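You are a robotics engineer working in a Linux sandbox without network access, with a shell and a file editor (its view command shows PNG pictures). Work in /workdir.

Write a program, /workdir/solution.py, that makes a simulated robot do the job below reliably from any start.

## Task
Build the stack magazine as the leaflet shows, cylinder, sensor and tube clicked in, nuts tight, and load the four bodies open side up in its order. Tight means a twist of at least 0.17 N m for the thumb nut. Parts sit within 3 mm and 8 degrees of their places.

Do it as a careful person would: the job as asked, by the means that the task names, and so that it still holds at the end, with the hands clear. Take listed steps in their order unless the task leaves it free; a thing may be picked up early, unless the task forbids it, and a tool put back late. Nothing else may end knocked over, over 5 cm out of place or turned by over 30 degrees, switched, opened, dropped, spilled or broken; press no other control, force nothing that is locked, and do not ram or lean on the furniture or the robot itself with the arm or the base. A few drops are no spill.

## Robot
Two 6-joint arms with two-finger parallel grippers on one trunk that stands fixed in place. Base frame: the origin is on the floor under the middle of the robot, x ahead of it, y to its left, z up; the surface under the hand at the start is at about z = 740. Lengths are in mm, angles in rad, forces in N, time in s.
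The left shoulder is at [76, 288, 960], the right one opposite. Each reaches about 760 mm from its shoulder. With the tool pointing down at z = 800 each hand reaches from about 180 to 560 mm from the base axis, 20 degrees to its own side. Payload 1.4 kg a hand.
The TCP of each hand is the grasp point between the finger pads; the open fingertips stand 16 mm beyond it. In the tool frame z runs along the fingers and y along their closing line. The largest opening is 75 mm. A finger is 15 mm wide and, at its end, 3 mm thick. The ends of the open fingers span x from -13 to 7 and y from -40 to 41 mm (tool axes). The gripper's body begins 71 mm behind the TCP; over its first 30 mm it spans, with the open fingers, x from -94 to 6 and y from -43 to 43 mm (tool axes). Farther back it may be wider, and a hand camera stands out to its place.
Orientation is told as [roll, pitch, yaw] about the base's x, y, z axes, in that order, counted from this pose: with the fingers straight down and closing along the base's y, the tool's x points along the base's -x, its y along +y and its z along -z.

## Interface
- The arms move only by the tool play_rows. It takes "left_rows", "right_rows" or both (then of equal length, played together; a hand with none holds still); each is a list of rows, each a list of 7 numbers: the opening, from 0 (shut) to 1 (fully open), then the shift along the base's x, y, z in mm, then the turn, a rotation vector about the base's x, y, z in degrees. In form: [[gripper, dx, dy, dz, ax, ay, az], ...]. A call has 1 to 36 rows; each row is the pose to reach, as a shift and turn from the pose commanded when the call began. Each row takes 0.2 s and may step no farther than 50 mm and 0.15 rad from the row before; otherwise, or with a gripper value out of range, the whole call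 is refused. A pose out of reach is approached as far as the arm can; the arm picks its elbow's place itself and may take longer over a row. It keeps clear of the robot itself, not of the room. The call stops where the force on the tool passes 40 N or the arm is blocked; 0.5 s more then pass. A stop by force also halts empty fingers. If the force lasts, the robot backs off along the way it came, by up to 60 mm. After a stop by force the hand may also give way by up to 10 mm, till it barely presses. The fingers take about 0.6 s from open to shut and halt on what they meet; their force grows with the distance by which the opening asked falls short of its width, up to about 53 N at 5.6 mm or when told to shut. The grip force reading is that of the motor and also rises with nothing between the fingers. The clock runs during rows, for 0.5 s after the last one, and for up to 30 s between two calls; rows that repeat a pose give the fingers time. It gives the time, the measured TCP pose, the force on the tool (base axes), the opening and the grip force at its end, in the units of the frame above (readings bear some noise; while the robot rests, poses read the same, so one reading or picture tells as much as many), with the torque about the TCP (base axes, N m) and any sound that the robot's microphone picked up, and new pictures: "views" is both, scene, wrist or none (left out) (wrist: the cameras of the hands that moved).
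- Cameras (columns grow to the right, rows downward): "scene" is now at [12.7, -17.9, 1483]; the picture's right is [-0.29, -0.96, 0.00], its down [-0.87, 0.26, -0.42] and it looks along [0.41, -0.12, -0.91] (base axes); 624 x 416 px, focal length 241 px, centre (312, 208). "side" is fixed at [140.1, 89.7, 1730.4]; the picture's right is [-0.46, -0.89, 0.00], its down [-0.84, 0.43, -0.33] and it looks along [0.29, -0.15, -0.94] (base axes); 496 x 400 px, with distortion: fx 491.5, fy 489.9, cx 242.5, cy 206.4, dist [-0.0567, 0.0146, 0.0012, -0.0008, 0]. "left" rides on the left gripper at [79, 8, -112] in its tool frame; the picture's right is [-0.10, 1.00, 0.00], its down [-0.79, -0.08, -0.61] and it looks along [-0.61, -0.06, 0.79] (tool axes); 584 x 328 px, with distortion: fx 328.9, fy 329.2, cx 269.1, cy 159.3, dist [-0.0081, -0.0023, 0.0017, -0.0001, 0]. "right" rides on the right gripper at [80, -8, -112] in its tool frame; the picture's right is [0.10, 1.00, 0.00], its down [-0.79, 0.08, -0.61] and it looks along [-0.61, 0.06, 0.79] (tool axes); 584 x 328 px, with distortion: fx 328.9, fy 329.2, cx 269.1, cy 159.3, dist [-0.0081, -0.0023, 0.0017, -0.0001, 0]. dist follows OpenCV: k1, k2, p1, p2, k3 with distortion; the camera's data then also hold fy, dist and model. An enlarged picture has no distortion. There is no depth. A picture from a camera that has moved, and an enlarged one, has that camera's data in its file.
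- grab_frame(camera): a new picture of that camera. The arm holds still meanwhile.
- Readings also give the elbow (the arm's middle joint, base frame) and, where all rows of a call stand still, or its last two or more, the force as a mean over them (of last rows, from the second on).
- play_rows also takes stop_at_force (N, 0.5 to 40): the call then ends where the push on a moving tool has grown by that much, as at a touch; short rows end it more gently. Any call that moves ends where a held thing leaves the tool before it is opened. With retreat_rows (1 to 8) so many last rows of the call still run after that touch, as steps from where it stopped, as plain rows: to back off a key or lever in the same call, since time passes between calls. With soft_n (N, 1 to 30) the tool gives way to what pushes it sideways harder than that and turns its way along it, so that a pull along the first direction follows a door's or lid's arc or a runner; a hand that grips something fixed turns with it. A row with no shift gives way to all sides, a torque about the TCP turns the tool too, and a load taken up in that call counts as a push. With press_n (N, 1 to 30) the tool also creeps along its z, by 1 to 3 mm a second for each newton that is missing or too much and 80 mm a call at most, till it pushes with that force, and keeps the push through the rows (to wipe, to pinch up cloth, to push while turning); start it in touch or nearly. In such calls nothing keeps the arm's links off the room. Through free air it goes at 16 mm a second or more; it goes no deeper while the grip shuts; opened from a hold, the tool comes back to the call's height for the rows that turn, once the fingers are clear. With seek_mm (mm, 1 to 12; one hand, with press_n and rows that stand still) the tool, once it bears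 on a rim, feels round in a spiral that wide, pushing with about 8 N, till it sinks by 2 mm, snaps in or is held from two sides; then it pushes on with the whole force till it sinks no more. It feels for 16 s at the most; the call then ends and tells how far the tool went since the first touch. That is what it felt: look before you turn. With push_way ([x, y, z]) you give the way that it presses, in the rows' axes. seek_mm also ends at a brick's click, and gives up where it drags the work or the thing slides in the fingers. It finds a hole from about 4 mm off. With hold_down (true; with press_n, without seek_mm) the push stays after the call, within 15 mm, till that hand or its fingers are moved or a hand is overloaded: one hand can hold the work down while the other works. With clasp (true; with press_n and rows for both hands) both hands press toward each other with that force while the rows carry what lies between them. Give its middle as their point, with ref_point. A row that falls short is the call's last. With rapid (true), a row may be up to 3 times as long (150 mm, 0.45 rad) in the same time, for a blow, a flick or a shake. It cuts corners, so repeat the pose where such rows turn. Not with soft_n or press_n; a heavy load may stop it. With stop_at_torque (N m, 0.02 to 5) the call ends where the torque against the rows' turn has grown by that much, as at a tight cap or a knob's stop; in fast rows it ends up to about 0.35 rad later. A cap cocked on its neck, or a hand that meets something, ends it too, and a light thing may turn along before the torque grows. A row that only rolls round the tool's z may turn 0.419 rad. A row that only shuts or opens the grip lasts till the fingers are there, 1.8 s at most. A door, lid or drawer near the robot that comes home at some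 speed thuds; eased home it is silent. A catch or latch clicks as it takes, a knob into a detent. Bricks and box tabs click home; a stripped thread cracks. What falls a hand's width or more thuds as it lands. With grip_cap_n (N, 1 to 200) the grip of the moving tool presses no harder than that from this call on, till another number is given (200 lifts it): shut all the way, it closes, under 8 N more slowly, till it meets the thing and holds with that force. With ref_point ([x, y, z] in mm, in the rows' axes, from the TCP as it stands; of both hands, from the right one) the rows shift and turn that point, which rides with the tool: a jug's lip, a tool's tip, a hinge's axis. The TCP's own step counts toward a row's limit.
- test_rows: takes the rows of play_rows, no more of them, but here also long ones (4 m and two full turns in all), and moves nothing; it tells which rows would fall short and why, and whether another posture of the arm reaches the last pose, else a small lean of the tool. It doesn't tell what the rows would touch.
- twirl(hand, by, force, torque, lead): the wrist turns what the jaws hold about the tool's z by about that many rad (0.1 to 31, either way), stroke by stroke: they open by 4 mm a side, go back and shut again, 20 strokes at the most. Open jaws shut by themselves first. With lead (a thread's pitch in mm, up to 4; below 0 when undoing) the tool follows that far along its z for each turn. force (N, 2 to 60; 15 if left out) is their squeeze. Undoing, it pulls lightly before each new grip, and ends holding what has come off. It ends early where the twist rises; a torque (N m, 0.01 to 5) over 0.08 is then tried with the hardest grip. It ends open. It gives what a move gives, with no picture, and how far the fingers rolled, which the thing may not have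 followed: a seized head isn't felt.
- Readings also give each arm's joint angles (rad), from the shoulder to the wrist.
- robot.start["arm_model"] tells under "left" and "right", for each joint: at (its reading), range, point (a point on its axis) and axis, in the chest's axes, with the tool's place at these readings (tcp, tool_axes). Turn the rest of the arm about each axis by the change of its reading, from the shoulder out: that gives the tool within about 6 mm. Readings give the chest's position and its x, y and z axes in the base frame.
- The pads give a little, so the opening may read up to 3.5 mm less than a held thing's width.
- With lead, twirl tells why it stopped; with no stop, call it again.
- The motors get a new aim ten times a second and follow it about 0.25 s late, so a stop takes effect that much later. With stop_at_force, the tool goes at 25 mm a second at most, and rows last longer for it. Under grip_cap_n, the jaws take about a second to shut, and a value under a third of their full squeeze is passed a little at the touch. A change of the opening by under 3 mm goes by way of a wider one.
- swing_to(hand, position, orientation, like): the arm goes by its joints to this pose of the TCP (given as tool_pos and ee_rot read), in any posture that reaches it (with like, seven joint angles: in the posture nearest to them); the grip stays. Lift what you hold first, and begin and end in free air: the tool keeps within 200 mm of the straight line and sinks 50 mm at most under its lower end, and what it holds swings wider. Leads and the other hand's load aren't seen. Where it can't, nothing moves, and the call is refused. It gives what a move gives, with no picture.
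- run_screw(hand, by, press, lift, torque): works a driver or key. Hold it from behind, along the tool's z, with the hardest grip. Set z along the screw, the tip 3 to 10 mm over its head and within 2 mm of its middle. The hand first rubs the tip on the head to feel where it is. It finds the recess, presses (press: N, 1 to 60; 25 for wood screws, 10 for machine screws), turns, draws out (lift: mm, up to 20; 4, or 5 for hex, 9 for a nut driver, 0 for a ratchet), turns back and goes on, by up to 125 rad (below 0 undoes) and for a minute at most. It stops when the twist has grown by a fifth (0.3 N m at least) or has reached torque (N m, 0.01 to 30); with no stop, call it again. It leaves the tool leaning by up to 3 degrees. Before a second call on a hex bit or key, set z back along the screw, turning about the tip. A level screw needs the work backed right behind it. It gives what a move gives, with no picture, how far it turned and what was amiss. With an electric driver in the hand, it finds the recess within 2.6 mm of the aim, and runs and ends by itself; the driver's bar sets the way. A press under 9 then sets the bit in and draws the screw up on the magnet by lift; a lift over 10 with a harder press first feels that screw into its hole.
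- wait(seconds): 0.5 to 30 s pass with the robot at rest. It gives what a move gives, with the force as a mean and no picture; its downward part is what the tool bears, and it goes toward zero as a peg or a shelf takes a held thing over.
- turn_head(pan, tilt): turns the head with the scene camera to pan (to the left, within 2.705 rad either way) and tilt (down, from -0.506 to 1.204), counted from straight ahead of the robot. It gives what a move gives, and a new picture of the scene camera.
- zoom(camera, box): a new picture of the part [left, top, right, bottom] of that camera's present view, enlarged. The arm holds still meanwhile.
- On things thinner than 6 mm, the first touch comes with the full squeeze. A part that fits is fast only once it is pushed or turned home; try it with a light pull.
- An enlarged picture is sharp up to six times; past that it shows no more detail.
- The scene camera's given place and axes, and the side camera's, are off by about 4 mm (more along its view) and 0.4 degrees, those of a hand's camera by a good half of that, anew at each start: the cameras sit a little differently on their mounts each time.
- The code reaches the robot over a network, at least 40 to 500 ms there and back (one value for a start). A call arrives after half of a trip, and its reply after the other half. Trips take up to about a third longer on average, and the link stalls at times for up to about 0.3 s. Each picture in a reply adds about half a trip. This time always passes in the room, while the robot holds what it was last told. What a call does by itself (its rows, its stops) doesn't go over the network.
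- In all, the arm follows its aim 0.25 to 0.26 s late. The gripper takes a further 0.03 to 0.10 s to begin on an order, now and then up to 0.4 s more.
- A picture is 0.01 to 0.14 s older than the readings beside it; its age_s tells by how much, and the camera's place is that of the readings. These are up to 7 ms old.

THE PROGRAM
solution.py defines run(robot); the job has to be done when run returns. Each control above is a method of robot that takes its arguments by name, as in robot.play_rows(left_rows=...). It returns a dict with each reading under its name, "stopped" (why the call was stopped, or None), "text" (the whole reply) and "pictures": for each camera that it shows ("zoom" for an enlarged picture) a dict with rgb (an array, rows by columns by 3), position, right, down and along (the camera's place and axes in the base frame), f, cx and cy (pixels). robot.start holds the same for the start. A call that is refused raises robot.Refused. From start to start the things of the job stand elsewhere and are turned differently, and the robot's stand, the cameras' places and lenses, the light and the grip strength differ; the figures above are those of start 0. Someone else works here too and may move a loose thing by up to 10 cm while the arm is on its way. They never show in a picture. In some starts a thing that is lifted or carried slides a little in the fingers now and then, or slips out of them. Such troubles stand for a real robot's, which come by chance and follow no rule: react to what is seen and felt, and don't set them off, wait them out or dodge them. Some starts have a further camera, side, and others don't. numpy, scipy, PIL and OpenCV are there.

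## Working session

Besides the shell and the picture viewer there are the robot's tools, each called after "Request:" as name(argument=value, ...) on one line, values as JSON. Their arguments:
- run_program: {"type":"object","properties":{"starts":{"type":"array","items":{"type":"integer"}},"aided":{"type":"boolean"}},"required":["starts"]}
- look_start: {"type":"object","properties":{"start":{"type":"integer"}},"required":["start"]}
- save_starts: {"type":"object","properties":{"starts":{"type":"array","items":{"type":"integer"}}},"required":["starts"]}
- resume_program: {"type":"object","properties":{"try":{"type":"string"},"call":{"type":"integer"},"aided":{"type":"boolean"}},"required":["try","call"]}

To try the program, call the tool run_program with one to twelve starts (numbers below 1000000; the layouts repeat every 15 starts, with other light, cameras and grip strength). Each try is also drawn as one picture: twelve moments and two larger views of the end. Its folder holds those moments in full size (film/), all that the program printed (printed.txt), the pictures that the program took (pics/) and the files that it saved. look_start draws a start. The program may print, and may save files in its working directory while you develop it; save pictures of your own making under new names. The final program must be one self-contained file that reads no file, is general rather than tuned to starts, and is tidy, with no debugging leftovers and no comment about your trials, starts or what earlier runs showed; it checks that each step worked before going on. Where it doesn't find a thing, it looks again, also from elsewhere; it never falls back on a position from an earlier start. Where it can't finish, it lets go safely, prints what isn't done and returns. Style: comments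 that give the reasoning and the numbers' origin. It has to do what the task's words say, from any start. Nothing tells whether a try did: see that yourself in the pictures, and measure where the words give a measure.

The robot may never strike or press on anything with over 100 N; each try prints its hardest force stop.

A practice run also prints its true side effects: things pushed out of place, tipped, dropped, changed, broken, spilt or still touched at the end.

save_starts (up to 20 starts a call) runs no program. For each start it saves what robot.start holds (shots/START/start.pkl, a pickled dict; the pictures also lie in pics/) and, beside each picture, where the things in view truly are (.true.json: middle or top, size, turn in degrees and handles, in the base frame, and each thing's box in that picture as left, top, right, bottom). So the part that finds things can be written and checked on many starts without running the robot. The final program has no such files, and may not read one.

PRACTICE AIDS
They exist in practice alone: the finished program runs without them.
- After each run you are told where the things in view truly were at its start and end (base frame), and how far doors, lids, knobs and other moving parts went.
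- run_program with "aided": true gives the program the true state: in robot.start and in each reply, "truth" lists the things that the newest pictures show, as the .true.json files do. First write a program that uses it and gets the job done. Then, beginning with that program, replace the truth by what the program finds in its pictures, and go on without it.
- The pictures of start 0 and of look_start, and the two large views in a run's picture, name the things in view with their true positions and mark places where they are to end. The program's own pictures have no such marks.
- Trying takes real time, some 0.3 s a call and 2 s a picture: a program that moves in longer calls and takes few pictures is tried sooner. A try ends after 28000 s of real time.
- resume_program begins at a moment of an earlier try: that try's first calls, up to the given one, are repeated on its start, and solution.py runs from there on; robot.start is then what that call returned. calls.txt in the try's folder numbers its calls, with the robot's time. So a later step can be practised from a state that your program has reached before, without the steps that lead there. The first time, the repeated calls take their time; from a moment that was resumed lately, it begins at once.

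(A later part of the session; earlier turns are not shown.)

```bash
cd /workdir; wc -l src/*.py; ls dev tools
```

```text
# NOTES (persistent)
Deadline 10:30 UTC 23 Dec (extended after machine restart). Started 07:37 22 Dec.
tools/simplan.py out.png starts... = offline planner check (tools/front.json = table edges). Table front: take FIRST edge going from table toward robot (stand edge is stronger).
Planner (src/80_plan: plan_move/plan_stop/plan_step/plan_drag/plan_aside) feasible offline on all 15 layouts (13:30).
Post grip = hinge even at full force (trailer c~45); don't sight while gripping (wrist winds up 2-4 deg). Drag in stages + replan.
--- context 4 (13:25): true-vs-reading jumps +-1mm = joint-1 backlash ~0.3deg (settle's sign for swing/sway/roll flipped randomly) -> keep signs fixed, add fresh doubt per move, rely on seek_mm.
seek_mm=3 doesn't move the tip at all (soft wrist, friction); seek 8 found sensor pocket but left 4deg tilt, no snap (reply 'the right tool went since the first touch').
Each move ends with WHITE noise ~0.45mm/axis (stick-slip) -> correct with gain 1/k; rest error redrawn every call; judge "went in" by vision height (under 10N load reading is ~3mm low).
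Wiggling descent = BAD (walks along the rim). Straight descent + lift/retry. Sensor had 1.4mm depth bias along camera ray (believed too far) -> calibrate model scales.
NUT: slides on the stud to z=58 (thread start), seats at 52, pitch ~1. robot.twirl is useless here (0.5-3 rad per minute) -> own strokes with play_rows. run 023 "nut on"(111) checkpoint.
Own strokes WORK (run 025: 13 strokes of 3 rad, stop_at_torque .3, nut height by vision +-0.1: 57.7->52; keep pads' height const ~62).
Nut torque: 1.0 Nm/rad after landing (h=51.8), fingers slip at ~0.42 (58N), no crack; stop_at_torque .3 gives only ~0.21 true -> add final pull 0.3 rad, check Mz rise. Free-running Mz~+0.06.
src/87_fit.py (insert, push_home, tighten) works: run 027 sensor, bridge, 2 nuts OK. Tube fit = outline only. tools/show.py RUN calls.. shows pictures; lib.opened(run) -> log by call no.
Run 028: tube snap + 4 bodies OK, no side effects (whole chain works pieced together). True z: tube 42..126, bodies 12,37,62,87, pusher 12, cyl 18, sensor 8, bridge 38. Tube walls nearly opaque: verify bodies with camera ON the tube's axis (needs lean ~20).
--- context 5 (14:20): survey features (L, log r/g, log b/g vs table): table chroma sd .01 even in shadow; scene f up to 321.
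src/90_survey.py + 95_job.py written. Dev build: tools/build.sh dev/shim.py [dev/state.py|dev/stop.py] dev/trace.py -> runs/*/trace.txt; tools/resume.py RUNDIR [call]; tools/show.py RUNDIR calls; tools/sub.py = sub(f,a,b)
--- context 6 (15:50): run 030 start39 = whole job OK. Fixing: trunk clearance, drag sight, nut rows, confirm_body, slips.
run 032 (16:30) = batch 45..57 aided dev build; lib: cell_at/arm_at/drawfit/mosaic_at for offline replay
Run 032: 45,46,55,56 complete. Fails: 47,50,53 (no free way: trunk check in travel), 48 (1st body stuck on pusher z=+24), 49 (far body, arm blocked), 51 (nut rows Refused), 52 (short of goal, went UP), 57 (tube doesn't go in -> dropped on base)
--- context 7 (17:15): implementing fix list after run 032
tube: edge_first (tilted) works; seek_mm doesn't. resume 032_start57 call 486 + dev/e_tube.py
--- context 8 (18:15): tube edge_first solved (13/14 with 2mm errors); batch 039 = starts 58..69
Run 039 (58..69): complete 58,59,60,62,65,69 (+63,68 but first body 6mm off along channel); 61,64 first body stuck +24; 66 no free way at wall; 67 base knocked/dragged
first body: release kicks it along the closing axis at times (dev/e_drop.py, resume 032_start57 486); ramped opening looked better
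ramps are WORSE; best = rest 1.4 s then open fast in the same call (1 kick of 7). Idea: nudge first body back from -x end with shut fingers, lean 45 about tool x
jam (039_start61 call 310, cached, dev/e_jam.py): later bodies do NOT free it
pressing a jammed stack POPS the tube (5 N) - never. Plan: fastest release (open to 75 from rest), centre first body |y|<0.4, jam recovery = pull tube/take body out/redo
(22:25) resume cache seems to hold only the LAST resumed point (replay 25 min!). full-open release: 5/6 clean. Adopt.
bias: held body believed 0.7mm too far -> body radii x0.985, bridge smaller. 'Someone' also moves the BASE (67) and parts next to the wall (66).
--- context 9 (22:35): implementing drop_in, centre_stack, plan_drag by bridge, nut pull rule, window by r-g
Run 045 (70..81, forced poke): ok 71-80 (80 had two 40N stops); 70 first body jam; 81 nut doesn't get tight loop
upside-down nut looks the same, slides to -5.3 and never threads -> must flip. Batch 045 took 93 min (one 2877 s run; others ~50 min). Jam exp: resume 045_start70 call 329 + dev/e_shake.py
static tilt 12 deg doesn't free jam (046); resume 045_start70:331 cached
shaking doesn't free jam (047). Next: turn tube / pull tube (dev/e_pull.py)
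   120 src/10_geometry.py
   172 src/20_shapes.py
   185 src/30_parts.py
   221 src/40_vision.py
   126 src/50_arm.py
   130 src/60_world.py
   372 src/70_robot.py
    47 src/75_cell.py
   251 src/80_plan.py
   153 src/85_hands.py
   200 src/87_fit.py
   116 src/88_stack.py
   292 src/90_survey.py
   126 src/95_job.py
  2511 total
dev:
e_drop.py
e_jam.py
e_pull.py
e_shake.py
e_trunk.py
e_tube.py
force_poke.py
shim.py
state.py
stop.py
trace.py

tools:
build.sh
front.json
lay.py
lib.py
mont.py
params.py
resume.py
show.py
simplan.py
sub.py
sv.py
tr.sh
```

```bash
cd /workdir; cat src/87_fit.py src/88_stack.py
```

```text
# ---------------------------------------------------------------------------
# Fitting the parts in.
# ---------------------------------------------------------------------------

BRIDGE_TOP = 51.9
PUSHER_STOP = 4.8  # the pusher's x on the base when it touches the end of its channel
PITCH = 1.0  # of the studs' M6 thread
# Where to aim beside the seat after a miss, along the camera's view and across it.
SIDESTEPS = ((0, 0), (0, 0), (0.8, 0), (-0.8, 0), (0, 0.7), (0, -0.7), (1.5, 0), (-1.5, 0))


def miss_of(arm, place):
    """How far the held part is from that place on the base, in the base's axes, by the newest picture."""
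    base = arm.cell.base
    base.doubt(0.5, 0.3 * DEG)
    sight(arm, base)
    return (inv(base.place) @ arm.tool @ arm.grip - place)[:3, 3]


def push_home(arm, seat, place):
    """Pushes the lined-up part down, the harder the surer it is in its guides; tells if it is home."""
    for force in (6, 12, 20, 30) if seat.clicks else (6, 12):
        arm.press(force, 1.6 + seat.depth / 20, views="wrist")
        if seat.clicks and arm.clicked:
            return True
        height = miss_of(arm, place)[2]
        if height < 2.6 and not seat.clicks:
            return True
        if height > seat.depth - 2.2:
            # It stands on the rim, whose height is known. That tells how far it is from the
            # camera, which the picture of a small part leaves open by a millimetre or two.
            ray = unit((arm.grip - arm.mount)[:3, 3])
            sink = arm.tool[2, :3] @ ray
            arm.taken = shifted(arm.grip, ray * np.clip((seat.depth - height) * sink / (sink ** 2 + 0.2), -2, 2))
            return False
    return False


def edge_first(arm, aim):
    """Poses that lead the tube into its bore from aim, 3 mm above it.

    The bore leaves it only 0.5 mm a side. Tipped by 9 degrees, its low edge dips 4 mm into the
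    bore. It is pushed that way while it barely rests on the rim, or it would wedge there; the
    soft arm's aim goes 7 mm too far, so that the bore's wall centres it. Then it is set upright.
    """
    bottom, level = (aim @ arm.grip)[:3, 3], unit(aim[:3, 1] * [1, 1, 0])
    steps = ((-4, 3, 9), (-4, -3.5, 9), (7, -4.5, 9), (7, -9.5, 9), (4.5, -10, 5), (0.5, -10.5, 0))
    ways = [[pose(bottom + ahead * np.cross(axis, EZ) + up * EZ, rot(tip * DEG * axis)) @ pose(-bottom) @ aim
             for ahead, up, tip in steps] for axis in (level, -level)]
    return max(ways, key=lambda way: arm.slack(np.array(way)).min())


def insert(arm, seat, place):
    """Brings the held part to its place on the base. After a miss it lifts it and tries again."""
    base, thing = arm.cell.base, arm.held
    points = thing.shape.corners * [1, 1, 0] if len(thing.kind.spins) < ROUND else np.zeros((1, 3))
    arm.travel(base.place @ shifted(place, (seat.depth + 12) * EZ) @ inv(arm.grip), look=True)
    arm.clicked = False
    for along, across in SIDESTEPS:
        check_grip(arm)
        sight(arm, base)
        side = (inv(base.place) @ arm.tool)[:3, 1]
        above = shifted(place, along * np.cross(side, EZ) + across * side + (seat.depth + 3) * EZ)
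        aim = line_up(arm, base, above, points, seat.play)
        if seat.name == "tube":
            arm.follow(edge_first(arm, aim), pace=1.6)
        else:
            arm.follow([aim, shifted(aim, -7 * EZ)], pace=1.2)
        home = push_home(arm, seat, place)
        arm.ease()
        if home:
            return
        # A light pull tells a part that is fast, though no click was heard, from a loose one.
        arm.follow([shifted(arm.tool, 5 * EZ)], pace=2, look=True)
        if seat.clicks and (arm.clicked or miss_of(arm, place)[2] < 1):
            return
        arm.follow([base.place @ shifted(above, 5 * EZ) @ inv(arm.grip)], pace=4, look=True)
    raise Trouble(f"the {thing.name} doesn't go in")


def push_to_stop(arm):
    """Slides the held pusher to the end of its channel, where its hole meets the cylinder's pin."""
    base, start = arm.cell.base, arm.tool
    way = base.place[:3, 0]
    for pushed in (4, 6.5, 9, 11.5):
        arm.follow([shifted(arm.tool, (4 if pushed == 4 else 2.5) * way)], pace=1, look=True)
        base.doubt(1, 0.5 * DEG)
        sight(arm, base)
        if (inv(base.place) @ arm.tool @ arm.grip)[0, 3] > PUSHER_STOP - 1.2:
            break
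    # The soft arm would spring forward as the fingers open.
    arm.follow([shifted(arm.tool, min((arm.tool - start)[:3, 3] @ way + 2 - pushed, 0) * way)], pace=2)


def seated(arm, thing, shift, turn):
    """Measures a fitted part, which may be that far off: its pose on the base, and the fit's support."""
    fit = arm.fit(arm.view, thing, spread(shift, turn))
    return inv(thing.host.place) @ arm.eye(arm.view)[0] @ fit.place, fit.support


def round_nut(nut, yaws):
    """The upright tool's poses round a nut on its stud. At this height the pads cover the nut all
    along its way, and their tips clear the bridge by 4 mm."""
    point = apply(nut.host.place, (*nut.seat[:2, 3], BRIDGE_TOP + 10))
    return np.array([flat_pose(*point, yaw) for yaw in yaws]).reshape(-1, 4, 4) @ pose(-DOWN @ PAD, DOWN)


def arc_round(arm, nut):
    """The yaws of the longest sweep, clockwise and about half a turn, that a hand can make round a nut."""
    out = nut.place[:3, 3] - SHOULDERS[arm.name]
    yaws = np.arctan2(out[1], out[0]) + np.arange(2.1, -2.1, -0.13)
    tools = round_nut(nut, yaws)
    free = (arm.slack(tools) > LEAST_SLACK) & (arm.cell.relief(nut).clearance(tools, cached_points(32)) > -1)
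    runs = [list(run) for ok, run in itertools.groupby(range(len(free)), free.__getitem__) if ok]
    run = max(runs, key=len, default=[])
    spare = max(len(run) - 27, 0) // 2
    return yaws[run[spare:spare + 27]]


def reach_nut(cell, nut, holder):
    """Brings round a nut the fingers that can turn it the farthest; gives that arm and its sweep.
    holder is the arm that has just put the nut on its stud, if any."""
    arcs = {arm: arc_round(arm, nut) for arm in cell.arms}
    arm = max(arcs, key=lambda arm: len(arcs[arm]) * (1.4 if arm is holder else 1)
              / (1 + arm.dislike(round_nut(nut, arcs[arm][4:5])).sum()))
    yaws = arcs[arm]
    if len(yaws) < 8:
        raise Trouble("no hand has room to turn the nut")
    if arm is holder and min(gap(arm.tool, tool)[1] for tool in round_nut(nut, yaws)) < 0.3:
        return arm, yaws
    if holder:
        leave(holder, 45)
    arm.opening = 32
    arm.travel(arm.raised(round_nut(nut, yaws)[4], 25), look=True)
    sight(arm, cell.base)
    arm.settle(shifted(round_nut(nut, yaws)[4], 14 * EZ))
    sight(arm, cell.base)
    arm.follow([round_nut(nut, yaws)[4]], pace=4)
    return arm, yaws


def regrip(arm, nut, yaws):
    """Opens the fingers, takes them back round the nut to the first of these yaws, and shuts them."""
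    base = nut.host
    here = np.argmin([gap(arm.tool, tool)[1] for tool in round_nut(nut, yaws)])
    moved = arm.reply["stopped"] or gap(arm.tool, round_nut(nut, yaws)[here])[0] > 4
    arm.open(32, **({"views": "wrist"} if moved else {}))
    if moved:  # a hard twist may have taken the loose base along
        base.doubt(3, 3 * DEG)
        sight(arm, base)
    arm.follow(round_nut(nut, yaws[here::-1]), pace=40, look=True)
    for attempt in range(3):
        base.doubt(0.5, 0.3 * DEG)
        sight(arm, base)
        if gap(arm.tool, round_nut(nut, yaws)[0])[0] < 3 + attempt:
            break
        arm.settle(round_nut(nut, yaws)[0])
    place, support = seated(arm, nut, (0.2, 0.2, 2), 0.5 * DEG)
    if support > LEAST_SUPPORT:
        nut.seat = shifted(nut.seat, (place - nut.seat)[2, 3] * EZ)
    arm.open(0)
    if not 18 < arm.width < 24:
        raise Trouble("the fingers didn't close squarely on the nut")


def turn_nut(arm, nut, turns, **options):
    """Turns the gripped nut clockwise through these angles; gives the twist that is felt at the end."""
    axis, tool = pose(nut.place[:3, 3]), arm.tool
    tools = [axis @ flat_pose(0, 0, -PITCH * turn / (2 * np.pi), -turn) @ inv(axis) @ tool for turn in turns]
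    reply = arm.play([row_to(arm.reading, arm.reading_for(tool)) for tool in tools], **options)
    return reply[arm.name + "_moment"][2]


def tighten(arm, yaws, nut):
    """Runs a nut down its stud, stroke by stroke, and pulls it tight.

    Once it bears on the bridge the twist grows by 1 N m for each rad, and at about 0.4 N m the
    pads slip or the loose base turns along, which spares the thread. A stroke's stop at 0.3 N m
    includes the joints' friction, so a pull of 0.55 rad follows, and the twist must then stand well
    over the 0.17 N m asked for. Where that friction hides some of it, a second stroke that is
    stopped at once bears the first one out.
    """
    free, bears, pulls = [0.06], False, 0  # free: the twist that is felt while the nut runs freely
    for _ in range(560 // (len(yaws) - 4)):  # 11 turns; the thread takes 6
        regrip(arm, nut, yaws)
        if bears:
            twist = turn_nut(arm, nut, np.minimum(0.05 * np.arange(1, 14), 0.55)) - np.median(free)
            if twist > (0.1 if pulls else 0.22):
                return leave(arm, 45)
            bears, pulls = False, pulls + 1
        else:
            start = arm.tool
            twist = turn_nut(arm, nut, 0.13 * np.arange(1, len(yaws) - 3), stop_at_torque=0.3)
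            hard = arm.reply["stopped"] or twist - np.median(free) > 0.2
            free += [] if hard else [twist]
            bears = hard and nut.seat[2, 3] < BRIDGE_TOP + 3.5  # the picture puts it up to 2.5 mm too high
            pulls *= bool(arm.reply["stopped"] and gap(start, arm.tool)[1] < 0.7)
    raise Trouble("the nut doesn't get tight")


# ---------------------------------------------------------------------------
# Loading the bodies.
# ---------------------------------------------------------------------------

STACK_FOOT = pose((-45, 0, 12.5))  # on the channel's floor, under the tube
BRIDGE_EDGE, BRIDGE_BOTTOM = -73.0, 38.0  # the bridge's x toward the channel's open end, and its z


def drop_in(arm, seat, place):
    """Lowers the held body 10 mm into the tube, which is as far as the fingers allow, and lets it fall.

    The first one has to pass between the channel's walls, with 1.3 mm a side to spare. It is tried
    anew, with less and less strictness, till it hangs right over their middle.
    """
    base, drift = arm.cell.base, np.zeros(3)
    arm.travel(base.place @ shifted(place, (seat.depth + 12) * EZ) @ inv(arm.grip), look=True)
    for attempt in range(8):
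        check_grip(arm)
        sight(arm, base)
        aim = line_up(arm, base, shifted(place, (seat.depth + 3) * EZ), np.zeros((1, 3)), seat.play)
        arm.follow([aim, shifted(aim, -(seat.depth + 3) * EZ - base.place[:3, :3] @ drift)], pace=1.5, look=True)
        miss = miss_of(arm, place)
        if (np.abs(miss) < ((4, 4, 4) if arm.cell.stack else (1.2 + 0.2 * attempt, 0.35 + 0.1 * attempt, 4))).all():
            return arm.drop()
        drift[:2] += np.clip(miss[:2], -1, 1) / (attempt + 2)
        arm.follow([shifted(aim, 5 * EZ)], pace=3, look=True)
    raise Trouble(f"the {arm.held.name} doesn't go into the tube")


def find_body(arm, body, guesses, shift):
    """Measures a body in a close picture, trying each of these poses on the base, which may be off
    by shift. Gives the support of the best fit, and the body's position on the base by it."""
    base, seat = body.host, body.seat
    sight(arm, base)
    view = arm.close_up(apply(inv(arm.eye(arm.view)[0]) @ base.place @ guesses[0], body.shape.corners), 14)
    found = []
    for body.seat in guesses:
        fit = arm.fit(view, body, spread(shift, 1 * DEG), doubt=5)
        found.append((fit.support, (inv(base.place) @ arm.eye(view)[0] @ fit.place)[:3, 3]))
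    body.seat = seat
    return best_match(found)


def confirm_top(cell):
    """Checks, by a look down the tube, that the newest body has dropped onto the ones before it.
    Its size in the picture tells how high it is."""
    body, below = cell.stack[-1], len(cell.stack) - 1
    body.seat = shifted(STACK_FOOT, 25 * below * EZ)
    guesses = [shifted(body.seat, height * EZ) for height in range(0, 105 - 25 * below, 12)][::-1]
    for _ in range(3):
        rim = apply(cell.base.place @ STACK_FOOT, 114 * EZ)
        arm = look_from(cell, rim + np.array([(0, 0, 0), *(10 * spokes(EZ, 8)), *(20 * spokes(EZ, 8))]) + 170 * EZ, rim)
        support, position = find_body(arm, body, guesses, (1.5, 1.5, 5))
        if support > LEAST_SUPPORT and abs(position[2] - body.seat[2, 3]) < 8:
            return
        arm.mishaps.append(arm.tool)
    raise Trouble(f"the {body.name} isn't seen on the stack")


def find_lowest(cell):
    """Measures the lowest body, by a look under the bridge from the channel's open end. Gives how
    far it lies from the tube's axis toward that end."""
    base, body = cell.base, cell.stack[0]
    eyes = [(-65 - far * np.cos(angle * DEG), far * np.sin(angle * DEG), 185)
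            for angle in (0, -15, 15, -30, 30, -45) for far in (150, 120, 190)]
    for _ in range(3):
        arm = look_from(cell, apply(base.place, eyes), apply(base.place, (-65, 0, 20)))
        support, position = find_body(arm, body, [shifted(STACK_FOOT, -out * EX) for out in (0, 6, 12)], (3, 0.7, 0.3))
        if support > LEAST_SUPPORT:
            body.seat = pose((*position[:2], STACK_FOOT[2, 3]))
            return STACK_FOOT[0, 3] - position[0]
        arm.mishaps.append(arm.tool)
    raise Trouble(f"the {body.name} isn't seen on the channel's floor")


def poke(cell):
    """The arm, and its tool's pose on the base, whose shut fingers best reach under the bridge to
    touch a body that stands in its place."""
    angles = list(itertools.product(range(-30, 31, 15), range(-60, -29, 5), range(0, 360, 15)))
    tools = np.array([pose(axes=axes @ DOWN) for axes in Rotation.from_euler("ZYZ", angles, degrees=True).as_matrix()])
    groups, tips = cached_points(0), apply(tools, cached_points(0)[0])
    middle = 16 * tools[:, :3, 2]  # of the fingers' ends
    tips -= middle[:, None]
    ahead = (tips[..., 0] + np.sqrt(np.maximum(20 ** 2 - tips[..., 1] ** 2, 0))).max(1)
    tools[:, :3, 3] = STACK_FOOT[:3, 3] - middle - np.outer(ahead, EX) + np.outer(4 - tips[..., 2].min(1), EZ)
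    x, _, z = np.moveaxis(apply(tools, np.vstack(groups)), -1, 0)
    room = np.maximum(BRIDGE_EDGE - x, BRIDGE_BOTTOM - z).min(1)
    ends, starts = cell.base.place @ tools, cell.base.place @ pose(-18 * EX) @ tools
    free = (cell.relief().clearance(starts, groups) > 0) & (room > 0.5)
    costs = [np.where(free & (np.minimum(arm.slack(ends), arm.slack(starts)) > SEAT_SLACK),
                      arm.dislike(starts) + 0.06 / np.abs(arm.slack(ends)) - np.minimum(room, 4) / 4, np.inf)
             for arm in cell.arms]
    if np.min(costs) == np.inf:
        raise Trouble("no hand gets under the bridge")
    hand, best = np.unravel_index(np.argmin(costs), np.shape(costs))
    return cell.arms[hand], tools[best]


def centre_lowest(cell):
    """Nothing holds the lowest body toward the channel's open end, and its fall may have sent it
    some way there. If so, it is pushed back under the tube."""
    base = cell.base
    for _ in range(4):
        if find_lowest(cell) < 2:
            return
        arm, end = poke(cell)
        start, arm.opening = pose(-18 * EX) @ end, 0
        arm.travel(arm.raised(base.place @ start, 25), look=True)
        sight(arm, base)
        arm.settle(shifted(base.place @ start, 6 * EZ))
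        sight(arm, base)
        arm.follow([base.place @ start, base.place @ end], pace=1.5)
        arm.follow([base.place @ start, arm.raised(base.place @ start, 40)], pace=6)
    raise Trouble("the lowest body doesn't get under the tube")
```

```bash
cd /workdir; cat src/95_job.py src/85_hands.py src/75_cell.py
```

```text
# ---------------------------------------------------------------------------
# The job: the leaflet's steps in their order, each one checked.
# ---------------------------------------------------------------------------

def relocate(move):
    take(move.arm, move.thing, move.hold, move.width)
    put(move.arm, move.goal)


def bring_base(cell):
    """Drags the base to where the hands can work on it, after clearing the way."""
    for _ in range(14):
        move = plan_drag(cell)
        if not move:
            return
        if in_lane(cell, move):
            relocate(plan_aside(cell, move, move.goal))
        else:
            drag(move)
    raise Trouble("the base doesn't get to a good place")


def fill(cell, seat):
    """Brings a part to its seat, by way of the table if one grip won't do; gives the arm."""
    if not cell.loose(seat.name):
        raise Trouble(f"the {seat.name} can't be found")
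    facing_known = seat.name != "sensor"
    for _ in range(6):
        if not facing_known and tilt_of(cell.loose("sensor")[0].place) < 0.5:
            find_window(cell, cell.loose("sensor")[0])
            facing_known = True
        move, ends_there = plan_step(cell, seat)
        if ends_there:
            arm, place = move.arm, inv(cell.base.place) @ move.goal
            take(arm, move.thing, move.hold, move.width)
            (drop_in if seat.name.endswith("body") else insert)(arm, seat, place)
            if seat.name == "pusher":
                push_to_stop(arm)
                place[0, 3] = PUSHER_STOP - 0.5
            seat.part, move.thing.host, move.thing.seat = move.thing, cell.base, place
            arm.held = None
            if seat.name != "nut":
                leave(arm, 45)
            return arm
        relocate(move)
    raise Trouble(f"the {seat.name} can't be brought to its place")


def confirm(cell, arm, seat):
    """Checks by pictures, from up to three sides, that a part sits where it should. If it doesn't,
    it counts as loose again."""
    thing, base = seat.part, cell.base
    for _ in range(3):
        arm = arm or look_at(cell, thing)
        base.doubt(0.5, 0.3 * DEG)
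        sight(arm, base)
        place, support = seated(arm, thing, 1.5, 1.5 * DEG)
        shift, turn = gap(thing.seat, place)
        if support > LEAST_SUPPORT and shift < 2.5 and turn < 4 * DEG:
            return
        arm.mishaps.append(arm.tool)
        arm = None
    seat.part = None
    thing.lay(base.place @ place, 2, 2 * DEG)
    raise Trouble(f"the {thing.name} doesn't sit as it should")


def work(cell, attempt):
    """Looks at the table and goes on from the first step that isn't done."""
    survey(cell, pan=(0.0, 0.2, -0.2)[attempt % 3])
    if cell.base.lost:
        raise Trouble("the base can't be found")
    bring_base(cell)
    for seat in cell.seats:
        if seat.done:
            continue
        arm = None if seat.part else fill(cell, seat)
        if seat.name == "nut":
            tighten(*reach_nut(cell, seat.part, arm), seat.part)
        elif seat.name.endswith("body"):
            if len(cell.stack) > 1:
                confirm_top(cell)
            if len(cell.stack) in (1, 4):
                centre_lowest(cell)
        else:
            confirm(cell, arm, seat)
        seat.done = True


def let_go(arm):
    """Frees a hand after a trouble: it sets down what it still holds, and rises."""
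    thing = arm.held
    if thing and arm.width > 4:
        arm.follow([arm.raised(arm.tool, 30)], pace=8)
        set_aside(arm)
    elif arm.tool[2, 3] < TABLE_Z + 160:
        leave(arm, 50)
    arm.held = None


def run(robot):
    cell = Cell(robot)
    for arm in cell.arms:
        arm.find_fingers()
    failures = []  # how many steps were done at each trouble
    while len(failures) < 20 and failures[-6:].count(sum(seat.done for seat in cell.seats)) < 6:
        try:
            for arm in cell.arms if failures else ():
                let_go(arm)
            work(cell, failures.count(sum(seat.done for seat in cell.seats)))
            for arm in cell.arms:
                arm.park()
            print("The stack magazine is built and loaded.")
            return
        except (Trouble, robot.Refused) as trouble:
            print(f"Trouble: {trouble}.")
            failures.append(sum(seat.done for seat in cell.seats))
            for arm in cell.arms:
                arm.mishaps += [] if arm.errand is PARKS[arm.name] else [arm.errand]
    for arm in cell.arms:
        with contextlib.suppress(Trouble, robot.Refused):
            let_go(arm)
            arm.park()
    print("Not done:", ", ".join(seat.name for seat in cell.seats if not seat.done) or "any step")


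# ---------------------------------------------------------------------------
# Handling: take a thing, put it down, fit it in.
# ---------------------------------------------------------------------------

LEAST_SUPPORT = 0.4  # true fits find 55 to 100 % of the edges


def look_from(cell, eyes, target):
    """Takes a picture of target from one of these points; gives the arm that did."""
    (tool, cost), arm = min(((arm.viewpoint(eyes, target), arm) for arm in cell.arms), key=lambda best: best[0][1])
    if cost == np.inf:
        raise Trouble("no hand gets a view")
    arm.travel(tool, look=True)
    return arm


def look_at(cell, thing):
    middle = thing.corners.mean(0)
    return look_from(cell, np.concatenate([middle + r * spokes(EZ, 12) + 190 * EZ for r in (90, 160)]), middle)


def sight(arm, thing):
    """Measures a thing in the hand's newest picture. A second try allows that it was nudged, or
    that the arm is farther off than usual."""
    for _ in range(2):
        fit = arm.fit(arm.view, thing)
        if fit.support > LEAST_SUPPORT:
            arm.believe(fit)
            return
        thing.doubt(6, 5 * DEG)
        arm.belief.fade(arm.foot, 1, [4] * 3)
    raise Trouble(f"the {thing.name} isn't where it was expected")


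def take(arm, thing, hold, width):
    """Closes the fingers on a thing, with the tool at hold in the thing's frame."""
    thing.suspect = True  # till it has been put down again
    height = max(thing.corners[:, 2].max() - (thing.place @ hold)[2, 3] + 28, 30)
    arm.opening = min(width + ROOM_TO_TAKE, FULL_OPENING)
    arm.travel(arm.raised(thing.place @ hold, height), look=True)
    sight(arm, thing)
    if gap(arm.tool, arm.raised(thing.place @ hold, height))[0] > 5:  # a large correction is checked first
        arm.follow([arm.raised(thing.place @ hold, height - 5)], pace=15, look=True)
        sight(arm, thing)
    arm.follow([shifted(thing.place @ hold, 25 * EZ), thing.place @ hold], pace=12, look=True)
    for attempt in range(5):
        sight(arm, thing)
        miss = pose_step(inv(arm.tool) @ thing.place @ hold)
        if norm(miss[:3] / (1.5, 2, 1.2)) < 1 + attempt / 3 and norm(miss[3:]) < 2.5 * DEG:
            break
        if attempt == 4 or (arm.reply[arm.name + "_wrist_force"][2] > 12 and miss[2] > 3):
            raise Trouble(f"the fingers don't get round the {thing.name}")
        arm.settle(thing.place @ hold)
    arm.open(0)
    if not width - 4.5 < arm.width < width + 2:
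        arm.open(width + ROOM_TO_TAKE)
        raise Trouble(f"the fingers didn't close squarely on the {thing.name}")
    # Closing centres the thing between the pads and squares it with them.
    arm.held = thing
    arm.taken = arm.grip = step_pose(miss * [1, 0, 1, 0, 1, 0]) @ inv(hold)


def check_grip(arm):
    """Measures the held thing in a close picture, once as it was taken and once as if it had slid."""
    points = apply(inv(arm.mount) @ arm.grip, arm.held.shape.corners)
    view = arm.close_up(points, 8)
    fit, slid = arm.look_at_held(view, 1), arm.look_at_held(view, 5)
    if slid.support > fit.support + 0.12:
        fit, arm.taken = slid, arm.mount @ slid.place
    if fit.support < 0.22:  # in a dim picture, the faint edges of a nut are missed
        raise Trouble(f"the {arm.held.name} doesn't lie in the fingers as it should")
    arm.grip = arm.mount @ fit.place


def leave(arm, height):
    """Lets go, rises by height and takes a picture."""
    arm.held = None
    arm.open(arm.width + 1 + ROOM_TO_LEAVE)
    above = arm.raised(arm.tool, height)
    try:
        arm.follow([above], pace=15, look=True)
    except Trouble:  # the first rows only took a load off, or a finger brushed the part
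        arm.follow([above], pace=15, look=True)


def put(arm, goal):
    """Sets the held thing down on the table."""
    thing = arm.held
    arm.travel(arm.raised(goal @ inv(arm.grip), 20), look=True)
    check_grip(arm)
    tool = goal @ inv(arm.grip)
    arm.follow([shifted(tool, 12 * EZ), shifted(tool, -0.7 * EZ)], pace=5)
    thing.lay(shifted(goal, ((arm.tool @ arm.grip) - goal)[:3, 3] * [1, 1, 0]), 1.5, 2 * DEG)
    leave(arm, 30)
    sight(arm, thing)
    thing.suspect = False


def set_aside(arm):
    """Lowers the held thing onto the nearest free spot, by touch, as it may lie askew in the fingers."""
    places, room = free_places(arm.cell, arm.held, None)
    tools = places[room > 25] @ inv(arm.grip)
    costs = np.linalg.norm(tools - arm.tool, axis=-2) @ (1, 0, 1, 0.01)
    good = np.minimum(arm.slack(tools), arm.slack(pose(30 * EZ) @ tools)) > LEAST_SLACK
    good &= arm.cell.relief(arm.held).clearance(tools, cached_points(round(arm.width + 10))) > -2
    tool = tools[np.where(good, costs, np.inf).argmin()] if good.any() else arm.held.place @ inv(arm.grip)
    arm.travel(arm.raised(tool, 30))
    arm.follow([shifted(tool, 18 * EZ)], pace=6)
    arm.press(3, 3)
    arm.held.lay(arm.tool @ arm.grip, 4, 10 * DEG)
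    leave(arm, 50)


def offset(place, goal, points):
    """How far the worst of these points of a thing at place lies beside its goal."""
    return np.linalg.norm((apply(place, points) - apply(goal, points))[:, :2], axis=1).max()


def line_up(arm, base, seat, points, play):
    """Brings the held thing to seat, in the base's frame, and gives the tool's best pose to aim at.

    Each move ends a little off at random, so later misses are only corrected in part.
    """
    aim = base.place @ seat @ inv(arm.grip)
    for attempt in range(1, 7):
        arm.settle(aim)
        sight(arm, base)
        miss = offset(arm.tool @ arm.grip, base.place @ seat, points)
        aim = between(arm.tool, base.place @ seat @ inv(arm.grip), max(1 / attempt, (miss - 1) / max(miss, 1)))
        if miss < play * (0.7 + 0.3 * attempt):
            return aim
    raise Trouble(f"the {arm.held.name} can't be lined up")


def drag(move):
    """Pulls the base along; of a long way, only the first 100 mm."""
    arm, base = move.arm, move.thing
    path = move.path if len(move.path) < 9 else move.path[:6]
    take(arm, base, move.hold, move.width)
    arm.held = None  # it stays on the table
    tools = [place @ inv(path[0]) @ arm.tool for place in path]
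    # The soft arm trails its aim by 9 mm under the base's friction, and by more at times.
    lead = 9 * unit((tools[-1] - arm.tool)[:3, 3])
    with contextlib.suppress(Trouble):
        arm.follow(tools[1:] + [shifted(tools[-1], lead)], pace=8)
    if not arm.reply["stopped"]:
        arm.play([np.r_[-lead, 0, 0, 0]])
    k = np.argmin([gap(tool, arm.tool)[0] for tool in tools])
    base.lay(shifted(path[k], (arm.tool - tools[k])[:3, 3] * [1, 1, 0]), 8, 8 * DEG)
    leave(arm, 70)
    sight(arm, base)


class Cell:
    """The robot and all that it knows of its table."""

    def __init__(self, robot):
        self.robot, self.belief = robot, Belief()
        self.head = Head(self)
        self.arms = [Arm(self, hand) for hand in HANDS]
        self.things, self.seats = [], []
        self.base = self.table_front = None
        self.wall = 420.0  # the y of the wall on the left; till it is seen, just beyond the arm
        self.easel = []  # the shape and pose of the leaflet's stand, once it is found

    @property
    def fixtures(self):
        wall = Shape(1000)
        wall.box((0, 1100), (self.wall - 5, 800), (0, 900), "white")
        return self.easel + [(wall, pose(TABLE_Z * EZ))]

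    @property
    def stack(self):
        """The bodies that have been dropped into the tube."""
        return [seat.part for seat in self.seats if seat.part and seat.name.endswith("body")]

    def loose(self, name=None):
        """The parts (of that name) that are still to be fitted."""
        return [t for t in self.things if t is not self.base and not (t.host or t.lost) and name in (None, t.name)]

    def parts_of(self, thing):
        """The shapes of a thing and of all that is fitted to it, with their poses in its frame."""
        return [(thing.shape, pose())] + [(t.shape, t.seat) for t in self.things if t.host is thing]

    def items(self, without=(), near=None):
        """Shapes and poses of the things that aren't held; with near = (eye, thing), only of
        those that may hide that thing or show right behind it."""
        held = [arm.held for arm in self.arms]
        things = [t for t in self.things if t not in without and t not in held and not (t.host or t).lost]
        if near:
            eye, target = near[0], near[1].place[:3, 3]
            line = target + np.outer(np.linspace(-0.1, 0.2, 7), eye - target)
            things = [t for t in things if np.linalg.norm((line - t.place[:3, 3])[:, :2], axis=1).min()
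                      < t.kind.radius + near[1].kind.radius + 10]
        return [(t.shape, t.place) for t in things]

    def relief(self, without=None):
        return Relief(self.items([without]) + self.fixtures)
```

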